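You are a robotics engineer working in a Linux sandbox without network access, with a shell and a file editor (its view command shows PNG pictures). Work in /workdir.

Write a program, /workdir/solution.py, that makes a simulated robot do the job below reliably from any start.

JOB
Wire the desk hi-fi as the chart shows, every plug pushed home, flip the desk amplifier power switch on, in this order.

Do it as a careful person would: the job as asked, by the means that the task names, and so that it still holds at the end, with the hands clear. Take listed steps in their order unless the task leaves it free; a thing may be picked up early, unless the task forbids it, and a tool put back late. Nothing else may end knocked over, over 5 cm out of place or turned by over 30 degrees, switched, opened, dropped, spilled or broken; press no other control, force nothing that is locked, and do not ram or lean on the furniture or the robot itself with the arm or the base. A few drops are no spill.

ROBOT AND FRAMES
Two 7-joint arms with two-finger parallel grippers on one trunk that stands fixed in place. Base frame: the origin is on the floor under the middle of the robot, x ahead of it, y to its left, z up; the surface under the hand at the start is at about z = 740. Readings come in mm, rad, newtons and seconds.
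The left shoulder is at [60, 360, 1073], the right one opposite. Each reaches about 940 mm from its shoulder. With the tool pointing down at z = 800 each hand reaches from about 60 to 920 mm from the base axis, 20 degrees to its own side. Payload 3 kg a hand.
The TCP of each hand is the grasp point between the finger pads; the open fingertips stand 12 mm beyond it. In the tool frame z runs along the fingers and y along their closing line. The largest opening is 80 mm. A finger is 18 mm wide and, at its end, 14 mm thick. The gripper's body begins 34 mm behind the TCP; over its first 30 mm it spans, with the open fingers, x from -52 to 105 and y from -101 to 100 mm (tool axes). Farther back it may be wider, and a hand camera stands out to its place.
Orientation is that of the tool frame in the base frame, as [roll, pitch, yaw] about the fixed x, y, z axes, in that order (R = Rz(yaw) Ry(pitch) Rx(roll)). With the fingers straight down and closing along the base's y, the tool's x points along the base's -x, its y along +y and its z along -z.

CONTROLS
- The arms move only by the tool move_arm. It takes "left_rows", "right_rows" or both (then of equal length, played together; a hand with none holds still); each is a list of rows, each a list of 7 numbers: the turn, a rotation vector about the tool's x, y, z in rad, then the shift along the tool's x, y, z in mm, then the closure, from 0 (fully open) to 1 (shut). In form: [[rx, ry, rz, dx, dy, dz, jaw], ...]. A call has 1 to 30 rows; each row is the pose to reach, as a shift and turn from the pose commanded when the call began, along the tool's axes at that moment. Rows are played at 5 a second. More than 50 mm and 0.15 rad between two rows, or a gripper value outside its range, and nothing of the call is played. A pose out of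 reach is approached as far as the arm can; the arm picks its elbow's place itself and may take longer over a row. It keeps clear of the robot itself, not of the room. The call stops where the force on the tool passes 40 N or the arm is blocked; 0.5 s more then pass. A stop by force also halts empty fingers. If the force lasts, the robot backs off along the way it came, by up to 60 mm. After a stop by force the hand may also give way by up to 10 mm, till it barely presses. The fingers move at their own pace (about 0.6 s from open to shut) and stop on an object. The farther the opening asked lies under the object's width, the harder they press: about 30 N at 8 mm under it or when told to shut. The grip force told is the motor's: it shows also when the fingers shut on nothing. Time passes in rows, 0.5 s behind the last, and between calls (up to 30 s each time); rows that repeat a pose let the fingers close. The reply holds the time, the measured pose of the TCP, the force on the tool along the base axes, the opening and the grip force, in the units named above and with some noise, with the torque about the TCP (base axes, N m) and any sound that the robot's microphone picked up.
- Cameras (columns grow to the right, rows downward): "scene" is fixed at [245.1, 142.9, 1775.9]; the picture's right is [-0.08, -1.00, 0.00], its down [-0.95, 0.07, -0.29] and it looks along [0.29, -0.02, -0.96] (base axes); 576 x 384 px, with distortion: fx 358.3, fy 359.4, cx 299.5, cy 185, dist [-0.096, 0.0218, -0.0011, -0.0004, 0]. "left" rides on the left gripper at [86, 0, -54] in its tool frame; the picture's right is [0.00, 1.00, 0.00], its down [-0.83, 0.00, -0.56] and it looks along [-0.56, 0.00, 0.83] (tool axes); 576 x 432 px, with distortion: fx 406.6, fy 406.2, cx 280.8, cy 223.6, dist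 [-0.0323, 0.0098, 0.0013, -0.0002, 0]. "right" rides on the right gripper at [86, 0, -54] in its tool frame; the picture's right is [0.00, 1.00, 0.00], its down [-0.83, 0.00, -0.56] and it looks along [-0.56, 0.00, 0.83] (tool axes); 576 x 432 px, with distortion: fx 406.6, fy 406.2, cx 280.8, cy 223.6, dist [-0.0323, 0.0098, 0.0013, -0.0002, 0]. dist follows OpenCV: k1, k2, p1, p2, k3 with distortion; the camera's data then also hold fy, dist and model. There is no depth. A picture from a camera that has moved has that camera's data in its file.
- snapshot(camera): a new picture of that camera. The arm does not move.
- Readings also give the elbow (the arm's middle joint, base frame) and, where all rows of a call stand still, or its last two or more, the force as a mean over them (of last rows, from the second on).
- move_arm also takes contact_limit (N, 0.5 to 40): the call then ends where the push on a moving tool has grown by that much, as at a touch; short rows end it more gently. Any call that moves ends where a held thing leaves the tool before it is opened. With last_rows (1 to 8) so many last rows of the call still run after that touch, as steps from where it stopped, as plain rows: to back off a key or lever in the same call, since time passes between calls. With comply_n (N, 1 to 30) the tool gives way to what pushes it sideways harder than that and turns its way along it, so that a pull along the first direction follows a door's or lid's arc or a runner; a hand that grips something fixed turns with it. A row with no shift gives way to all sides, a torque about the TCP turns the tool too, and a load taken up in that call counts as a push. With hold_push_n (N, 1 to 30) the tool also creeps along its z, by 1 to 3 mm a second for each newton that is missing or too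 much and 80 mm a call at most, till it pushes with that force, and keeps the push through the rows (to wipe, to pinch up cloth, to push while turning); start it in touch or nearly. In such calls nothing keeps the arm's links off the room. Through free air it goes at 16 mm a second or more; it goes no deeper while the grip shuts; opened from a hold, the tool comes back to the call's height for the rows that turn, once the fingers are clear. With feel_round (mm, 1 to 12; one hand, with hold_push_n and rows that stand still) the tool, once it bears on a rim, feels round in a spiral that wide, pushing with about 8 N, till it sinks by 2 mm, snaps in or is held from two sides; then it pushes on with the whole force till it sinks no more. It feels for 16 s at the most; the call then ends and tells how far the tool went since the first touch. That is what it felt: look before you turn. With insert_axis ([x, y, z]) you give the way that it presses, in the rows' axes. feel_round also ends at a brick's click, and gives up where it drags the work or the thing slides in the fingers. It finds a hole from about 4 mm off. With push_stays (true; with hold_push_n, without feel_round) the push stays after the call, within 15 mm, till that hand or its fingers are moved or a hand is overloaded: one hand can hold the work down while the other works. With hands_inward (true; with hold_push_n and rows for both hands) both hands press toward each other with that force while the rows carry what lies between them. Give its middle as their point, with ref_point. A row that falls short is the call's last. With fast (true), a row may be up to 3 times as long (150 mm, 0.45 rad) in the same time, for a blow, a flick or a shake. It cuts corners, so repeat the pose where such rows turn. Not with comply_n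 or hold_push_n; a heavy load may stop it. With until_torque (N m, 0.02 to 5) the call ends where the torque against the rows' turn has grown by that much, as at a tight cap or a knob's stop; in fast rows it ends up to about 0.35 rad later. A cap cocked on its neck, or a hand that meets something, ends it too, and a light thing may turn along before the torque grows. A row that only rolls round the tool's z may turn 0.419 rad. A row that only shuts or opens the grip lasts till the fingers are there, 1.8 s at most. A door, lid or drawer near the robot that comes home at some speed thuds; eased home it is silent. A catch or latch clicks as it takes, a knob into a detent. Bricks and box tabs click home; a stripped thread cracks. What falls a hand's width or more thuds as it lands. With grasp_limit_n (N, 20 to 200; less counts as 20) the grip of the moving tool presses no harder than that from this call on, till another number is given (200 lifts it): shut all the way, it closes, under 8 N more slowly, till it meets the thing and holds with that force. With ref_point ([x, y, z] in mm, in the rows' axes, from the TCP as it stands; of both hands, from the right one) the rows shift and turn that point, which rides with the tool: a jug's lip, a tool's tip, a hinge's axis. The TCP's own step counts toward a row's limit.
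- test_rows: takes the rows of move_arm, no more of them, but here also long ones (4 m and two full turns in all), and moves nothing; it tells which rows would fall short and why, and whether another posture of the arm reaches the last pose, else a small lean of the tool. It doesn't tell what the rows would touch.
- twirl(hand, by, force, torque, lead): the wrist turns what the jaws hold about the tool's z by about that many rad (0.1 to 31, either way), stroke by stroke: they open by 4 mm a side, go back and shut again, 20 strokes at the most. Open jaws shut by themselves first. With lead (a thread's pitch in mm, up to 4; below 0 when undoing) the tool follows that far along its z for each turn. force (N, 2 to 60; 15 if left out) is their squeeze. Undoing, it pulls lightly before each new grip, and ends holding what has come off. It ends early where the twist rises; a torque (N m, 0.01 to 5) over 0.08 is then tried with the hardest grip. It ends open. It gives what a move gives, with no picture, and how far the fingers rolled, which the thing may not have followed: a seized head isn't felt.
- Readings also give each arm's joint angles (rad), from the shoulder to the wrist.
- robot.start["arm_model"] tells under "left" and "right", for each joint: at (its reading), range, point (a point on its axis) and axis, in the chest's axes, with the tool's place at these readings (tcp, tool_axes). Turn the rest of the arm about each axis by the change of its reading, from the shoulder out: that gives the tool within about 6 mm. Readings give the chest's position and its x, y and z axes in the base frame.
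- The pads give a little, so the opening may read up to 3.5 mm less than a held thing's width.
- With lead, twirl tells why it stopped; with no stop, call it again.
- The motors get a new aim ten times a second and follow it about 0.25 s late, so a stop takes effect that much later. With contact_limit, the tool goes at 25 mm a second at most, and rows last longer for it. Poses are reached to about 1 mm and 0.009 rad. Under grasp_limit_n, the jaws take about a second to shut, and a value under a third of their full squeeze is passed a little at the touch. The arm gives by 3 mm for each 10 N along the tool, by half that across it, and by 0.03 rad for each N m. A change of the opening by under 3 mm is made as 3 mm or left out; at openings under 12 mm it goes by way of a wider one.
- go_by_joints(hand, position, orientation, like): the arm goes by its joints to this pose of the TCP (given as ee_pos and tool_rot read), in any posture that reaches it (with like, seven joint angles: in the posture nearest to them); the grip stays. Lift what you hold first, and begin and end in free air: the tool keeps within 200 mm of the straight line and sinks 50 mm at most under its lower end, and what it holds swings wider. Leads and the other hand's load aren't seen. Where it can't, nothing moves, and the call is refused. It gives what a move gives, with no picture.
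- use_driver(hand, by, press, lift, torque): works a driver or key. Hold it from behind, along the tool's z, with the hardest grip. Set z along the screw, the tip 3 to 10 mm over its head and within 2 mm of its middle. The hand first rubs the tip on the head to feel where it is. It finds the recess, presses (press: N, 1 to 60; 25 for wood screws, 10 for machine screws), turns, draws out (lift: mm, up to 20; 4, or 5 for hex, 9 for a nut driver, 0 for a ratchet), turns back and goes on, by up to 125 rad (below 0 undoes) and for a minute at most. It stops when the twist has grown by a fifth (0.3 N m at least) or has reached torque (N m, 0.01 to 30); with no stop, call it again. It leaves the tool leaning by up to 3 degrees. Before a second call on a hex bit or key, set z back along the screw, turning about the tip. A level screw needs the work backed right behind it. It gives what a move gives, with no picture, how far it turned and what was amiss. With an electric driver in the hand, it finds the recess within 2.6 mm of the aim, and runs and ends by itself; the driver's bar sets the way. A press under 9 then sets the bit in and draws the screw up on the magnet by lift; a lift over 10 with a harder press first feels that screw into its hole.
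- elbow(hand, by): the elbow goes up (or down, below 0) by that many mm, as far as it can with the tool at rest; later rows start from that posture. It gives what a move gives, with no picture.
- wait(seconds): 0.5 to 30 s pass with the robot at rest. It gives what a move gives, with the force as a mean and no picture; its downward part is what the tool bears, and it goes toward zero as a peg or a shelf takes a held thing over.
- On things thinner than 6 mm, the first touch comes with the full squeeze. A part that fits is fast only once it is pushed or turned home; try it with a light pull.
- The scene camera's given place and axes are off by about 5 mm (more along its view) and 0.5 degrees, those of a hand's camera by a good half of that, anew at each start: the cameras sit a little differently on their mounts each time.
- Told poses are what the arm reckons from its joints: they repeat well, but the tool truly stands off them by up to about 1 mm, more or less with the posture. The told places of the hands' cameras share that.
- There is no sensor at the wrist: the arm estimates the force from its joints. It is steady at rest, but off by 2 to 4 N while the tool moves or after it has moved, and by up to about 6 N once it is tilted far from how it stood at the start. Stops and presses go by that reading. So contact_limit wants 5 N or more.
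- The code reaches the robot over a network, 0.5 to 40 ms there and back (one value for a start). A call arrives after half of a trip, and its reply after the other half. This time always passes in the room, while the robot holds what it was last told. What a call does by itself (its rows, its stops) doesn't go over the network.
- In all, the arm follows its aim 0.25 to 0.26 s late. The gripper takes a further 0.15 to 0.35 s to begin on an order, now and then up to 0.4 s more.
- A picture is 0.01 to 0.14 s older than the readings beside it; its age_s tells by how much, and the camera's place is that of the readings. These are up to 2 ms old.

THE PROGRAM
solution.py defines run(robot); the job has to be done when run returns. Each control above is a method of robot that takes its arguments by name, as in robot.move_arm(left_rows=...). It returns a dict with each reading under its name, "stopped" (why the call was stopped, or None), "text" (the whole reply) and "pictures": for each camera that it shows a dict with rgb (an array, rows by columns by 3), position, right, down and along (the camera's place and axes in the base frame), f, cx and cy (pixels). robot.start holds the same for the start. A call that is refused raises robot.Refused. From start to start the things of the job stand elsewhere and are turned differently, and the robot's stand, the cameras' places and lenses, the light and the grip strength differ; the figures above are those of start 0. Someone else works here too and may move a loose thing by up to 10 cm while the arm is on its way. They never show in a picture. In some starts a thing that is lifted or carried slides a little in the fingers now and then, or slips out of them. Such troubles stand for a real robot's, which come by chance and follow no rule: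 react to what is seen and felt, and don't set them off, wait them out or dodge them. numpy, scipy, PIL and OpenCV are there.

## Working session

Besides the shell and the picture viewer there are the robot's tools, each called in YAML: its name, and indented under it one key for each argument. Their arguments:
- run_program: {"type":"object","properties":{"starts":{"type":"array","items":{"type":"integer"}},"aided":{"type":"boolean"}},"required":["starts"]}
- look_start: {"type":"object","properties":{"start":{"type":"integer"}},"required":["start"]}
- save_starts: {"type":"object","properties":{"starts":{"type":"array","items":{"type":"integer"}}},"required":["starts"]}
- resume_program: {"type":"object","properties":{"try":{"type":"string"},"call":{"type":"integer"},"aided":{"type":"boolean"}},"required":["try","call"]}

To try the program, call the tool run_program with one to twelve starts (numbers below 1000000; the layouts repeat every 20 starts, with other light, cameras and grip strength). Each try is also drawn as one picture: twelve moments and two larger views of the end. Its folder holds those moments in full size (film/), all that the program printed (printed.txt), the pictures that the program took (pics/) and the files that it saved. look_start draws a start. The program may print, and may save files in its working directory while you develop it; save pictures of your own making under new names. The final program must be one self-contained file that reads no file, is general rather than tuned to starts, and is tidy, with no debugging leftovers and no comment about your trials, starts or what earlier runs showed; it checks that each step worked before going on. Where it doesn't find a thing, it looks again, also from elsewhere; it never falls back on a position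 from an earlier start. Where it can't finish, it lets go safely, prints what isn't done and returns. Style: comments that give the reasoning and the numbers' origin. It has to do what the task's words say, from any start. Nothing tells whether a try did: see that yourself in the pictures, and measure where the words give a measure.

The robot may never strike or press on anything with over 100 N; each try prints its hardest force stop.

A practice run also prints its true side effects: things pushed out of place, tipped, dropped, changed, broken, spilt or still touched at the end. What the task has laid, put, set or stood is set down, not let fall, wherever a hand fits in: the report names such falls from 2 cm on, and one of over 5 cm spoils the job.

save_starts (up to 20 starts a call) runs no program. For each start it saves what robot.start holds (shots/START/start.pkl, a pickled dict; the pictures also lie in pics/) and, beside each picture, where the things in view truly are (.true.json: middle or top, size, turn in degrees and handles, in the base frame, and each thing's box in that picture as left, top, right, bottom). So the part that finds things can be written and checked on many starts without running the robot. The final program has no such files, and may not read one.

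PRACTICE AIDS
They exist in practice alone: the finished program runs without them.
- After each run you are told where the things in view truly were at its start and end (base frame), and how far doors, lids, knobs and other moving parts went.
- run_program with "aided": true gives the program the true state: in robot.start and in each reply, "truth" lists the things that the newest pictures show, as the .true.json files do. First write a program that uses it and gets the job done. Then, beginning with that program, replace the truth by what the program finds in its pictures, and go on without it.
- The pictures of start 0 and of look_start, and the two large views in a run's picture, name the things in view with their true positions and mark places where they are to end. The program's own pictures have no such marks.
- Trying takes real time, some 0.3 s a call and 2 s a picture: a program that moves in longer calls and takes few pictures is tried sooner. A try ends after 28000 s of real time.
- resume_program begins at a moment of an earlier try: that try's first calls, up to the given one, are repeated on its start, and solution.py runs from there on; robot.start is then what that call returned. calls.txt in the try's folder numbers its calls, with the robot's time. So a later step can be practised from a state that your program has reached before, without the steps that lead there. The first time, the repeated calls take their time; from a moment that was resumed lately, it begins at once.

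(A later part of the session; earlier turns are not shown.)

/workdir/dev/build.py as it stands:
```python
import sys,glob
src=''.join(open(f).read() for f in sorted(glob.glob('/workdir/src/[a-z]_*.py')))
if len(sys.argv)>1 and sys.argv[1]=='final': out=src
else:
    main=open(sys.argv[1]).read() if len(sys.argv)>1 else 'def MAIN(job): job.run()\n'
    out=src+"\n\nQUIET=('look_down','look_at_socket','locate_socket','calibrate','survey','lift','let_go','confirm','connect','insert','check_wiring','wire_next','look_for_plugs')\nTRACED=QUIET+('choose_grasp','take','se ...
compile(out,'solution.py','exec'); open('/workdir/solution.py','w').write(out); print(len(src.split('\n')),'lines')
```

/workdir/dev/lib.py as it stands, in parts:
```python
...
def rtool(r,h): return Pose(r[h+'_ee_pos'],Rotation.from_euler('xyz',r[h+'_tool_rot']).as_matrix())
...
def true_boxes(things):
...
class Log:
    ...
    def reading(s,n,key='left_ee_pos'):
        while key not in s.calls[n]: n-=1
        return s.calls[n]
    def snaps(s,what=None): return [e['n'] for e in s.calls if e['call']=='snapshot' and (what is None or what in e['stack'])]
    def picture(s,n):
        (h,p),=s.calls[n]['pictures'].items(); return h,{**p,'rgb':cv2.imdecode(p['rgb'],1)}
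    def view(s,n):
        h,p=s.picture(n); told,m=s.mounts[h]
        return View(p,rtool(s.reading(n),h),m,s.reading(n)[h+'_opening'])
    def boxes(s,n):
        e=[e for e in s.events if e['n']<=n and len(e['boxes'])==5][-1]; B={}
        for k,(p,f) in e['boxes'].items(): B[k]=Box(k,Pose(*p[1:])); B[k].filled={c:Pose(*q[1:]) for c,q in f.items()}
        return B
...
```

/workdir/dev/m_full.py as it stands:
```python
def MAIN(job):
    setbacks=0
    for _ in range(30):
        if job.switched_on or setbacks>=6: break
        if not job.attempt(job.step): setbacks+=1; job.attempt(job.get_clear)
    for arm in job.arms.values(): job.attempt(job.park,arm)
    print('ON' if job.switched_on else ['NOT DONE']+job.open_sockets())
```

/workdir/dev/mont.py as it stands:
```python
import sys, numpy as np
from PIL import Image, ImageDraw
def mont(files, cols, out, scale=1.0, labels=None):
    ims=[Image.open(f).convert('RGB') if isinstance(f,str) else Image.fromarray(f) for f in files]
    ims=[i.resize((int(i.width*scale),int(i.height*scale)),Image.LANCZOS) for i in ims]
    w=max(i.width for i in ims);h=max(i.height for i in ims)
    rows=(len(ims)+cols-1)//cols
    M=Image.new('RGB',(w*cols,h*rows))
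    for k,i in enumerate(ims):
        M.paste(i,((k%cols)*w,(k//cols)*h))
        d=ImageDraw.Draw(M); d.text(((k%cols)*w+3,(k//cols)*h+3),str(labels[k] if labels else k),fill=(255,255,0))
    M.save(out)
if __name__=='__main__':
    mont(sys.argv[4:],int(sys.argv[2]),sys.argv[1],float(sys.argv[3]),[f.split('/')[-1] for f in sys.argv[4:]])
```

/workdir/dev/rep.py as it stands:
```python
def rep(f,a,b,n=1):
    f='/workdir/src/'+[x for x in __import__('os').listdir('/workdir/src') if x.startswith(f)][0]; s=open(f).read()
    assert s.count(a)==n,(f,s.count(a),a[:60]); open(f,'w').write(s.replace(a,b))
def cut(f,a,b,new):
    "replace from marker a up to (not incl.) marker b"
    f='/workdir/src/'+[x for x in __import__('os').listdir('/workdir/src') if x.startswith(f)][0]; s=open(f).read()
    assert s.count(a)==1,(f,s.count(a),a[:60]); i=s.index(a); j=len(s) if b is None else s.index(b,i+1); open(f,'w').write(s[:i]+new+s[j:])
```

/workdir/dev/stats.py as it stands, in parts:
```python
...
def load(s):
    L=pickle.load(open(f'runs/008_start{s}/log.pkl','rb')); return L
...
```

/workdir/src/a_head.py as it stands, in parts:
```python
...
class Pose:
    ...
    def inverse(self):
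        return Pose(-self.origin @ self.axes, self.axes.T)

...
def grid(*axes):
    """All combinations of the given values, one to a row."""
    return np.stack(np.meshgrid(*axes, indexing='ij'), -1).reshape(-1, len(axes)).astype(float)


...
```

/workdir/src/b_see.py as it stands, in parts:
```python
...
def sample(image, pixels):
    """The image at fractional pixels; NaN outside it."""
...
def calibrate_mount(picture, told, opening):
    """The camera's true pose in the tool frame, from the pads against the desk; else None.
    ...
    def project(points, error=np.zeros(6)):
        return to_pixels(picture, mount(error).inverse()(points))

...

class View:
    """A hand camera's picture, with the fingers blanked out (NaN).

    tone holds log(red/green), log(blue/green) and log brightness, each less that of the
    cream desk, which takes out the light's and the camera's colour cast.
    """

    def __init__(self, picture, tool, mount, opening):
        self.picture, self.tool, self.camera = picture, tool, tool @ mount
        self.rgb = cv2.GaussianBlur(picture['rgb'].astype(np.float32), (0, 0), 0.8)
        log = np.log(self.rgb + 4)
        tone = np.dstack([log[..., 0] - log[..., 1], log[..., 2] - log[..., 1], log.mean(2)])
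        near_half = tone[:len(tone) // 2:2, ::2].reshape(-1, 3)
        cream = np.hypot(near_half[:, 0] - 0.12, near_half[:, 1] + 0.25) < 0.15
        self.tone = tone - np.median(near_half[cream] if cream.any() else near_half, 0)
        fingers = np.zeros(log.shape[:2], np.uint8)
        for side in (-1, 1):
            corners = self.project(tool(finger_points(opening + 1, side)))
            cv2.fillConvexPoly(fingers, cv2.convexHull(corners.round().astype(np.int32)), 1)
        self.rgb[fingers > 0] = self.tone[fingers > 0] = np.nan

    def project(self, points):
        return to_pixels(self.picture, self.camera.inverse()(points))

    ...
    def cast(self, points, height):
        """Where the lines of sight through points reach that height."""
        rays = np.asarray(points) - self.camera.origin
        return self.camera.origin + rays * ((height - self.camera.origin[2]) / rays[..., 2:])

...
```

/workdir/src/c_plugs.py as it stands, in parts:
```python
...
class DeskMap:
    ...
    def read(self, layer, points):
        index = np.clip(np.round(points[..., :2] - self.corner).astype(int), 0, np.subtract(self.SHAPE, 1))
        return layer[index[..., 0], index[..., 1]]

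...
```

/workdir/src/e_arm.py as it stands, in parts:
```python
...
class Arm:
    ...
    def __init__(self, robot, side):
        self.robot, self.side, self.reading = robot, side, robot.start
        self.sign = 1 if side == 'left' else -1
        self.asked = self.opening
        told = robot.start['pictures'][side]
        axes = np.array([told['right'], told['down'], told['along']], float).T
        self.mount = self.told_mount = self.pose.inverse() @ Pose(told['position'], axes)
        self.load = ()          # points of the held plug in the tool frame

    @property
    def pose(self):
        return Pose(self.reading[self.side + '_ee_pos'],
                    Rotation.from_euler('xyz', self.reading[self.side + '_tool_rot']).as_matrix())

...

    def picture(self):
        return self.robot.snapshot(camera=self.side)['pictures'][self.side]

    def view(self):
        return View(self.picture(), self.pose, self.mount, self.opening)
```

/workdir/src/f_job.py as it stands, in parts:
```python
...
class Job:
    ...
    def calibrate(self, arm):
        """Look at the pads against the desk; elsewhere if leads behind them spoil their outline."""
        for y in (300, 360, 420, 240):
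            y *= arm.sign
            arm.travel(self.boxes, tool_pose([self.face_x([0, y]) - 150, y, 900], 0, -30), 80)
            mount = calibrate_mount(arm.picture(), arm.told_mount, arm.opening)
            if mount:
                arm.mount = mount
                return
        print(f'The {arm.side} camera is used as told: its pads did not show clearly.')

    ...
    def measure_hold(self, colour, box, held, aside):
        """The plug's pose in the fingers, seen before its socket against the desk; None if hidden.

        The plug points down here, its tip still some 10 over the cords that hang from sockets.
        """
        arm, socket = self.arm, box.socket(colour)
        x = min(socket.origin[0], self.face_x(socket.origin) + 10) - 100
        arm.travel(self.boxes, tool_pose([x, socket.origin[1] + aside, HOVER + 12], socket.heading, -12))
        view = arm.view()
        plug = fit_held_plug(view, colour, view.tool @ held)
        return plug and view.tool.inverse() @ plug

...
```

View /workdir/view/a.png

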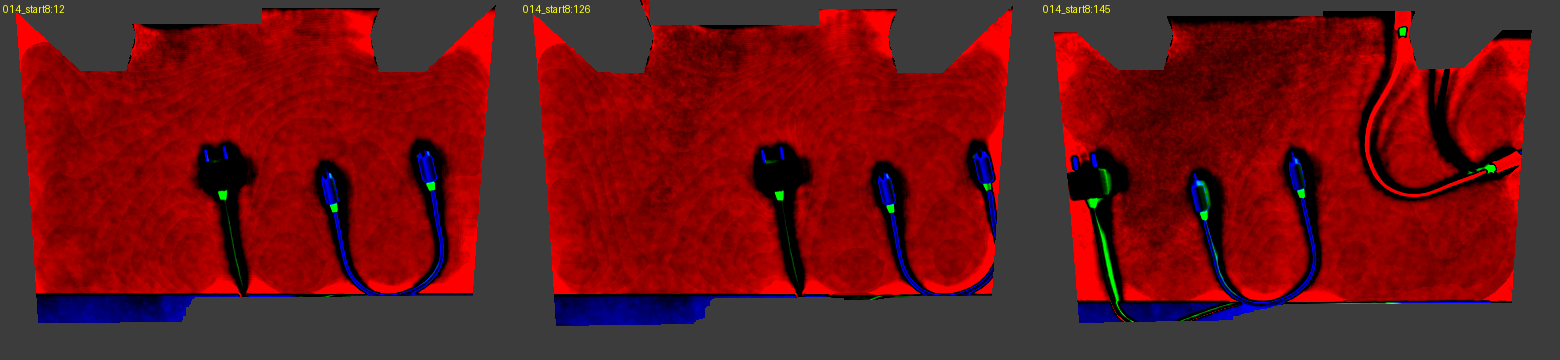

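```bash
cd /workdir; cat > /tmp/tone.py <<'E'
exec(open('/workdir/dev/lib.py').read())
def tones(rgb):
    rgb=cv2.GaussianBlur(rgb.astype(np.float32),(0,0),.8); log=np.log(rgb+4)
    return np.dstack([log[...,0]-log[...,1],log[...,2]-log[...,1],log.mean(2)])
for r in sorted(glob.glob('runs/014*'))+sorted(glob.glob('runs/011*')):
    L=Log(r[5:]); res={}
    for n in L.snaps():
        h,p=L.picture(n)
        try: B=L.boxes(n+30)
        except: continue
        v=L.view(n); t=tones(p['rgb'])
        near=t[:216:2,::2].reshape(-1,3); cream=np.hypot(near[:,0]-.12,near[:,1]+.25)<.15
        cur=np.median(near[cream] if cream.any() else near,0)
        fx=B['amplifier'].pose.origin[0]
        P=grid(np.arange(fx-230,fx-30,4),np.arange(-500,600,4),[740]); q=v.project(P); ok=(v.camera.inverse()(P)[:,2]>50)&(np.linalg.norm(v.camera.inverse()(P)[:,:2],axis=1)<v.camera.inverse()(P)[:,2])
        s=sample(t,q[ok]) if ok.any() else np.zeros((0,3)); s=s[~np.isnan(s[:,0])]
        if len(s)<100: continue
        true=np.median(s,0); res.setdefault(h,[]).append((true,cur-true,n,L.calls[n]['stack'][-1]))
    for h,l in res.items():
        T=np.array([x[0] for x in l]); D=np.array([x[1] for x in l]); i=np.hypot(D[:,0],D[:,1]).argmax()
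        print(r[5:],h[0],'desk',np.median(T,0).round(2),'sd',T.std(0).round(2),'err med',np.median(D,0).round(2),'worst',D[i].round(2),l[i][2:],)
E
timeout 580 python3 /tmp/tone.py
```

```text
014_start1 r desk [ 0.17 -0.31  4.56] sd [0.01 0.01 0.17] err med [-0.    0.    0.05] worst [-0.    0.01  0.08] (333, 'look_at_socket')
014_start1 l desk [ 0.09 -0.26  4.67] sd [0.01 0.01 0.11] err med [-0.    0.    0.03] worst [ 0.02 -0.02 -0.19] (167, 'take')
014_start11 r desk [ 0.14 -0.23  4.84] sd [0.01 0.01 0.13] err med [0.   0.   0.05] worst [ 0.02 -0.03 -0.14] (405, 'take')
014_start11 l desk [ 0.12 -0.23  4.98] sd [0.01 0.01 0.12] err med [-0.    0.    0.03] worst [ 0.03 -0.02 -0.15] (34, 'take')
014_start13 r desk [ 0.17 -0.28  4.51] sd [0.01 0.01 0.14] err med [-0.   -0.    0.04] worst [-0.    0.05  0.07] (320, 'take')
014_start13 l desk [ 0.13 -0.26  4.7 ] sd [0.01 0.01 0.15] err med [-0.    0.    0.02] worst [ 0.03 -0.03 -0.5 ] (387, 'take')
014_start15 r desk [ 0.1  -0.23  4.87] sd [0.01 0.01 0.04] err med [0.   0.01 0.07] worst [0.   0.01 0.1 ] (8, 'calibrate')
014_start15 l desk [ 0.12 -0.26  4.93] sd [0.   0.01 0.08] err med [-0.    0.    0.04] worst [-0.01  0.02  0.12] (6, 'calibrate')
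014_start17 r desk [ 0.2  -0.3   4.68] sd [0.01 0.02 0.16] err med [-0.    0.    0.07] worst [-0.02  0.02  0.28] (99, 'take')
014_start17 l desk [ 0.15 -0.26  4.97] sd [0.01 0.01 0.13] err med [-0.    0.    0.06] worst [ 0.04 -0.03 -0.37] (291, 'take')
014_start18 r desk [ 0.11 -0.25  4.78] sd [0.01 0.01 0.11] err med [-0.    0.    0.05] worst [ 0.01 -0.03 -0.12] (317, 'take')
014_start18 l desk [ 0.08 -0.25  4.57] sd [0.01 0.01 0.14] err med [-0.    0.    0.02] worst [ 0.03 -0.03 -0.4 ] (151, 'take')
014_start19 r desk [ 0.18 -0.28  4.87] sd [0.01 0.01 0.12] err med [-0.    0.    0.03] worst [-0.02  0.13 -0.91] (283, 'look_down')
014_start19 l desk [ 0.13 -0.24  4.93] sd [0.   0.   0.07] err med [-0.    0.01  0.04] worst [ 0.03 -0.01 -0.19] (64, 'take')
014_start3 r desk [ 0.15 -0.32  4.66] sd [0.01 0.02 0.21] err med [-0.    0.    0.05] worst [-0.03  0.04  0.25] (363, 'take')
014_start3 l desk [ 0.13 -0.31  4.5 ] sd [0.01 0.02 0.25] err med [-0.    0.    0.05] worst [ 0.02 -0.04 -0.04] (155, 'take')
014_start4 r desk [ 0.2  -0.33  4.61] sd [0.01 0.02 0.16] err med [-0.    0.    0.07] worst [-0.02  0.05  0.23] (321, 'look_at_socket')
014_start4 l desk [ 0.12 -0.27  4.73] sd [0.01 0.01 0.12] err med [-0.    0.    0.02] worst [ 0.03 -0.04 -0.39] (181, 'take')
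014_start6 r desk [ 0.11 -0.25  4.8 ] sd [0.01 0.01 0.15] err med [-0.    0.    0.07] worst [ 0.01 -0.05 -0.27] (241, 'take')
014_start6 l desk [ 0.14 -0.25  4.81] sd [0.01 0.   0.11] err med [-0.    0.    0.04] worst [ 0.03 -0.03 -0.37] (195, 'take')
014_start7 r desk [ 0.15 -0.26  4.73] sd [0.01 0.01 0.13] err med [-0.    0.    0.04] worst [ 0.01 -0.03 -0.21] (61, 'take')
014_start7 l desk [ 0.17 -0.28  4.76] sd [0.01 0.01 0.13] err med [-0.    0.    0.04] worst [ 0.01 -0.02 -0.23] (292, 'take')
014_start8 r desk [ 0.14 -0.25  4.95] sd [0.01 0.01 0.15] err med [-0.    0.    0.03] worst [-0.02  0.11 -0.97] (448, 'look_down')
014_start8 l desk [-0.05 -0.14  5.08] sd [0.   0.01 0.07] err med [ 0.12 -0.08 -0.3 ] worst [ 0.15 -0.1  -0.29] (423, 'look_down')
011_start0 r desk [ 0.07 -0.23  4.68] sd [0.01 0.01 0.13] err med [-0.    0.    0.08] worst [-0.01  0.01  0.21] (197, 'measure_hold')
011_start0 l desk [ 0.1  -0.23  4.82] sd [0.01 0.01 0.15] err med [-0.    0.    0.05] worst [ 0.03 -0.03 -0.4 ] (42, 'take')
011_start10 r desk [ 0.16 -0.32  4.74] sd [0.01 0.02 0.15] err med [-0.    0.    0.04] worst [-0.01  0.04  0.21] (190, 'take')
011_start10 l desk [ 0.14 -0.28  4.75] sd [0.01 0.01 0.13] err med [-0.    0.    0.01] worst [ 0.02 -0.02 -0.17] (42, 'take')
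011_start13 r desk [ 0.17 -0.28  4.51] sd [0.01 0.01 0.15] err med [-0.    0.    0.06] worst [-0.02  0.01  0.16] (83, 'look_down')
011_start13 l desk [ 0.13 -0.26  4.62] sd [0.01 0.01 0.13] err med [-0.   -0.    0.01] worst [ 0.04 -0.03 -0.38] (39, 'take')
011_start15 r desk [ 0.11 -0.25  4.82] sd [0.01 0.02 0.16] err med [-0.    0.    0.03] worst [-0.01  0.02  0.2 ] (160, 'take')
011_start15 l desk [ 0.14 -0.28  4.75] sd [0.01 0.02 0.19] err med [-0.    0.    0.04] worst [ 0.06 -0.07 -0.47] (56, 'take')
011_start4 r desk [ 0.2  -0.32  4.75] sd [0.01 0.01 0.16] err med [-0.    0.    0.06] worst [-0.02  0.01  0.17] (100, 'measure_hold')
011_start4 l desk [ 0.12 -0.27  4.82] sd [0.01 0.01 0.18] err med [-0.    0.    0.03] worst [ 0.02 -0.02 -0.23] (42, 'take')
011_start7 r desk [ 0.15 -0.26  4.69] sd [0.01 0.01 0.13] err med [-0.    0.    0.06] worst [ 0.02 -0.05 -0.23] (166, 'take')
011_start7 l desk [ 0.16 -0.27  4.84] sd [0.01 0.01 0.13] err med [-0.    0.    0.05] worst [ 0.02 -0.01 -0.16] (289, 'take')
```

```bash
cd /workdir; cat > /tmp/hp.py <<'E'
exec(open('/workdir/dev/lib.py').read())
for s in range(20):
    S=pickle.load(open(f'shots/{s}/start.pkl','rb'))
    T=json.load(open(glob.glob(f'/workdir/shots/{s}/pics/*scene*.true.json')[0])); T=T if isinstance(T,list) else T.get('things',T)
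    B=true_boxes(T)
    print(s,[round(b.origin[0]) for b in B.values()],np.round(S['left_ee_pos']),np.round(S['right_ee_pos']))
E
python3 /tmp/hp.py
```

```text
0 [649, 649] [ 586.  261. 1083.] [ 522. -180. 1148.]
1 [588] [ 485.  277. 1168.] [ 556.  -88. 1123.]
2 [735] [ 540.  220. 1108.] [ 564. -172. 1118.]
3 [643] [ 672.  165. 1162.] [ 581. -332. 1172.]
4 [599] [ 508.   94. 1171.] [ 550. -284. 1174.]
5 [636] [ 502.  205. 1166.] [ 574. -201. 1177.]
6 [692] [ 522.  176. 1075.] [ 635. -229. 1111.]
7 [649] [ 550.  198. 1099.] [ 505. -299. 1152.]
8 [675] [ 333.   44. 1178.] [ 509. -287. 1147.]
9 [749] [ 563.  286. 1070.] [ 627. -253. 1170.]
10 [637] [ 481.  184. 1163.] [ 462. -244. 1128.]
11 [626] [ 642.  252. 1111.] [ 560. -145. 1116.]
12 [749] [ 607.  238. 1111.] [ 567. -347. 1095.]
13 [797] [ 571.  256. 1082.] [ 565. -262. 1136.]
14 [734] [ 498.  219. 1140.] [ 621. -219. 1158.]
15 [642, 628] [ 501.  230. 1137.] [ 494. -208. 1157.]
16 [646] [ 523.  401. 1161.] [ 647. -213. 1159.]
17 [699] [ 594.  181. 1075.] [ 586. -272. 1132.]
18 [735] [ 531.  263. 1098.] [ 631. -246. 1136.]
19 [749] [ 606.  238. 1072.] [ 603. -281. 1074.]
```

```bash
cd /workdir; cat > /tmp/tone2.py <<'E'
exec(open('/workdir/dev/lib.py').read())
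from multiprocessing import Pool
def tones(rgb):
    rgb=cv2.GaussianBlur(rgb.astype(np.float32),(0,0),.8); log=np.log(rgb+4)
    return np.dstack([log[...,0]-log[...,1],log[...,2]-log[...,1],log.mean(2)])
def desk_tone(tone):
    near=tone[:len(tone)*2//3:3,::3].reshape(-1,3)
    hues=grid(np.arange(-.2,.45,.03),np.arange(-.6,.05,.03))
    close=np.linalg.norm(near[::4,None,:2]-hues,axis=2)<.05
    votes=np.exp(near[::4,2])@close*np.exp(-((hues-(.12,-.26))**2).sum(1)/.08)
    hue=hues[votes.argmax()]
    return np.median(near[np.linalg.norm(near[:,:2]-hue,axis=1)<.1],0)
def one(r):
    L=Log(r[5:]); res={}; o=[]
    for n in L.snaps():
        h,p=L.picture(n)
        try: B=L.boxes(n+30)
        except: continue
        v=L.view(n); t=tones(p['rgb'])
        near=t[:216:2,::2].reshape(-1,3); cream=np.hypot(near[:,0]-.12,near[:,1]+.25)<.15
        old=np.median(near[cream] if cream.any() else near,0)
        cur=desk_tone(t)
        fx=B['amplifier'].pose.origin[0]
        P=grid(np.arange(fx-230,fx-30,4),np.arange(-500,600,4),[740]); q=v.project(P); ok=(v.camera.inverse()(P)[:,2]>50)&(np.linalg.norm(v.camera.inverse()(P)[:,:2],axis=1)<v.camera.inverse()(P)[:,2])
        s=sample(t,q[ok]) if ok.any() else np.zeros((0,3)); s=s[~np.isnan(s[:,0])]
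        if len(s)<100: continue
        true=np.median(s,0); res.setdefault(h,[]).append((true,cur-true,n,L.calls[n]['stack'][-1],cur-old))
    for h,l in res.items():
        T=np.array([x[0] for x in l]); D=np.array([x[1] for x in l]); i=np.hypot(D[:,0],D[:,1]).argmax(); O=np.array([x[4] for x in l]); j=abs(O[:,2]).argmax()
        o.append(f"{r[9:]} {h[0]} worst {D[i].round(2)} {l[i][2:4]} vs old {O[j].round(2)} {l[j][2:4]} {D[j].round(2)}")
    return o
for o in Pool(2).map(one,sorted(glob.glob('runs/014*'))+sorted(glob.glob('runs/011*'))): print('\n'.join(o))
E
timeout 580 python3 /tmp/tone2.py
```

```text
start1 r worst [ 0.01 -0.01 -0.08] (2, 'survey') vs old [0.  0.  0.1] (230, 'take') [ 0.   -0.   -0.06]
start1 l worst [-0.02  0.01  0.18] (191, 'look_down') vs old [-0.01  0.01  0.08] (167, 'take') [ 0.01 -0.01 -0.11]
start11 r worst [ 0.02 -0.02 -0.1 ] (405, 'take') vs old [ 0.   -0.   -0.07] (169, 'look_at_socket') [0.   0.   0.04]
start11 l worst [ 0.02 -0.02 -0.12] (34, 'take') vs old [ 0.    0.   -0.05] (221, 'look_at_socket') [-0.    0.   -0.02]
start13 r worst [-0.    0.05  0.04] (320, 'take') vs old [0.   0.01 0.07] (139, 'take') [-0.    0.02  0.05]
start13 l worst [ 0.03 -0.02 -0.42] (387, 'take') vs old [-0.01  0.01  0.08] (387, 'take') [ 0.03 -0.02 -0.42]
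start15 r worst [0.   0.01 0.1 ] (8, 'calibrate') vs old [ 0.   -0.   -0.03] (2, 'survey') [ 0.   -0.   -0.01]
start15 l worst [-0.01  0.01  0.13] (6, 'calibrate') vs old [-0.    0.   -0.04] (4, 'survey') [-0.    0.   -0.03]
start17 r worst [ 0.01 -0.03 -0.17] (132, 'take') vs old [ 0.02 -0.04 -0.21] (132, 'take') [ 0.01 -0.03 -0.17]
start17 l worst [ 0.03 -0.02 -0.28] (291, 'take') vs old [-0.01  0.01  0.08] (291, 'take') [ 0.03 -0.02 -0.28]
start18 r worst [ 0.   -0.01 -0.07] (30, 'take') vs old [-0.    0.01  0.08] (282, 'take') [-0.  0.  0.]
start18 l worst [ 0.02 -0.02 -0.34] (151, 'take') vs old [ 0.    0.   -0.06] (203, 'look_down') [-0.    0.   -0.01]
start19 r worst [ 0.16 -0.11 -0.39] (364, 'look_down') vs old [ 0.01 -0.12  1.14] (528, 'look_down') [-0.    0.01  0.19]
start19 l worst [ 0.02 -0.01 -0.17] (64, 'take') vs old [-0.    0.    0.02] (64, 'take') [ 0.02 -0.01 -0.17]
start3 r worst [-0.02  0.03  0.1 ] (363, 'take') vs old [ 0.01 -0.01 -0.15] (363, 'take') [-0.02  0.03  0.1 ]
start3 l worst [-0.02  0.04  0.31] (128, 'take') vs old [-0.    0.    0.11] (31, 'take') [-0.    0.   -0.04]
start4 r worst [ 0.02 -0.02 -0.07] (296, 'look_down') vs old [ 0.02 -0.04 -0.19] (321, 'look_at_socket') [-0.    0.02  0.04]
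start4 l worst [ 0.03 -0.03 -0.36] (181, 'take') vs old [-0.    0.01  0.06] (110, 'take') [ 0.03 -0.02 -0.21]
start6 r worst [ 0.01 -0.02 -0.17] (241, 'take') vs old [-0.   -0.    1.16] (233, 'look_down') [0.   0.   0.14]
start6 l worst [ 0.03 -0.02 -0.31] (195, 'take') vs old [-0.01 -0.01  1.37] (229, 'look_down') [-0.01  0.    0.1 ]
start7 r worst [ 0.01 -0.02 -0.15] (61, 'take') vs old [-0.    0.01  0.13] (187, 'take') [ 0.01 -0.01 -0.13]
start7 l worst [ 0.02 -0.01 -0.09] (220, 'take') vs old [ 0.   -0.   -0.07] (290, 'look_at_socket') [-0.   -0.   -0.03]
start8 r worst [-0.01  0.01  0.03] (62, 'take') vs old [ 0.02 -0.1   1.06] (448, 'look_down') [-0.    0.01  0.09]
start8 l worst [ 0.01 -0.01 -0.05] (381, 'take') vs old [-0.12  0.09  0.54] (6, 'calibrate') [0.   0.01 0.07]
start0 r worst [-0.01  0.01  0.19] (197, 'measure_hold') vs old [ 0.   -0.   -0.08] (188, 'look_at_socket') [-0. -0.  0.]
start0 l worst [ 0.02 -0.02 -0.27] (42, 'take') vs old [-0.01  0.02  0.13] (42, 'take') [ 0.02 -0.02 -0.27]
start10 r worst [ 0.02 -0.03 -0.22] (258, 'take') vs old [ 0.   -0.   -0.14] (118, 'take') [ 0.01 -0.01 -0.13]
start10 l worst [ 0.02 -0.02 -0.14] (42, 'take') vs old [ 0.   -0.   -0.04] (139, 'look_at_socket') [-0.    0.   -0.04]
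start13 r worst [0.   0.03 0.09] (174, 'take') vs old [ 0.   -0.   -0.07] (194, 'look_at_socket') [ 0.    0.   -0.02]
start13 l worst [ 0.04 -0.02 -0.33] (39, 'take') vs old [-0.01  0.01  0.1 ] (151, 'take') [ 0.01 -0.02 -0.23]
start15 r worst [-0.02  0.05  0.22] (273, 'take') vs old [-0.01  0.03  0.27] (273, 'take') [-0.02  0.05  0.22]
start15 l worst [ 0.06 -0.06 -0.4 ] (56, 'take') vs old [ 0.  -0.  -0.1] (189, 'take') [ 0.   -0.   -0.19]
start4 r worst [ 0.01 -0.01 -0.1 ] (123, 'take') vs old [ 0.01 -0.01 -0.13] (93, 'take') [-0.   -0.    0.03]
start4 l worst [ 0.02 -0.01 -0.18] (42, 'take') vs old [ 0.   -0.   -0.07] (220, 'look_at_socket') [-0.   -0.   -0.04]
start7 r worst [ 0.01 -0.03 -0.2 ] (166, 'take') vs old [ 0.   -0.   -0.07] (84, 'look_at_socket') [ 0.   -0.    0.02]
start7 l worst [ 0.02 -0.01 -0.12] (289, 'take') vs old [ 0.   -0.   -0.05] (107, 'look_at_socket') [-0.   -0.   -0.02]
```

```bash
cd /workdir; cat > /tmp/p3.py <<'E'
exec(open('/workdir/dev/rep.py').read())
cut('b',"class View:","        fingers = np.zeros(",'''def desk_hue(tones):
    """The hue that most of the light comes in. The desk's is (0.12, -0.26), but for a cast of up to 0.2."""
    hues = grid(np.arange(-0.2, 0.45, 0.03), np.arange(-0.6, 0.05, 0.03))
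    votes = np.exp(tones[:, 2]) @ (np.linalg.norm(tones[:, None, :2] - hues, axis=2) < 0.05)
    return hues[(votes * np.exp(-((hues - (0.12, -0.26)) ** 2).sum(1) / 0.08)).argmax()]


class View:
    """A hand camera's picture, with the fingers blanked out (NaN).

    tone holds log(red/green), log(blue/green) and log brightness, each less that of the
    cream desk, which takes out the light's and the camera's colour cast. hue is the first
    two of the desk, if they are known for this camera.
    """

    def __init__(self, picture, tool, mount, opening, hue=None):
        self.picture, self.tool, self.camera = picture, tool, tool @ mount
        self.rgb = cv2.GaussianBlur(picture['rgb'].astype(np.float32), (0, 0), 0.8)
        log = np.log(self.rgb + 4)
        tone = np.dstack([log[..., 0] - log[..., 1], log[..., 2] - log[..., 1], log.mean(2)])
        near = tone[:len(tone) * 2 // 3:3, ::3].reshape(-1, 3)
        cream = np.linalg.norm(near[:, :2] - (desk_hue(near[::4]) if hue is None else hue), axis=1) < 0.1
        desk = np.median(near[cream] if cream.any() else near, 0)
        self.hue, self.tone = desk[:2], tone - desk
''')
rep('e',"        self.load = ()          # points of the held plug in the tool frame\n","        self.hue = None         # of the desk, as this camera shows it\n        self.load = ()          # points of the held plug in the tool frame\n")
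cut('e',"    def picture(self):",None,'''    def view(self):
        picture = self.robot.snapshot(camera=self.side)['pictures'][self.side]
        return View(picture, self.pose, self.mount, self.opening, self.hue)


''')
rep('f','''        """Look at the pads against the desk; elsewhere if leads behind them spoil their outline."""''','''        """Look at the desk and the pads against it; elsewhere if leads behind them spoil their outline."""''')
rep('f',"""            mount = calibrate_mount(arm.picture(), arm.told_mount, arm.opening)
""","""            view = arm.view()
            arm.hue, mount = view.hue, calibrate_mount(view.picture, arm.told_mount, arm.opening)
""")
E
python3 /tmp/p3.py; python3 - <<'E'
s=open('/workdir/dev/lib.py').read()
s=s.replace("""        return View(p,rtool(s.reading(n),h),m,s.reading(n)[h+'_opening'])
""","""        if not hasattr(s,'hues'):
            s.hues={}
            for k in s.snaps('calibrate'):
                g,q=s.picture(k); s.hues[g]=View(q,rtool(s.reading(k),g),m,80).hue
        return View(p,rtool(s.reading(n),h),m,s.reading(n)[h+'_opening'],None if 'survey' in s.calls[n]['stack'] and n<20 else s.hues.get(h))
""")
open('/workdir/dev/lib.py','w').write(s)
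E
grep -n "picture()" src/*.py; timeout 550 python3 /tmp/det.py 014_start8 014_start19 014_start6; python3 dev/build.py dev/m_full.py
```

```text
runs/014_start8 323 1 0.24 (405, 409)
start8 448 miss red (615.0,-141.0,747.0 h-35 p0) off[242.  50.]
runs/014_start19 376 3 0.26 (452, 458)
start19 22 FALSE green (642.6,-243.3,747.0 h-7 p-0) off[   8. -200.] ['(637.0,-262.0,747.0 h-34 p0)']
start19 364 miss blue (533.0,-196.0,747.0 h-15 p1) off[204.  25.]
start19 364 FALSE blue (517.0,-197.0,747.0 h-160 p0) off[188.  24.] ['(533.0,-196.0,747.0 h-15 p1)']
runs/014_start6 57 1 0.11 (403, 410)
start6 229 miss orange (586.0,98.0,749.0 h-48 p16) off[203. -93.]
1621 lines
```

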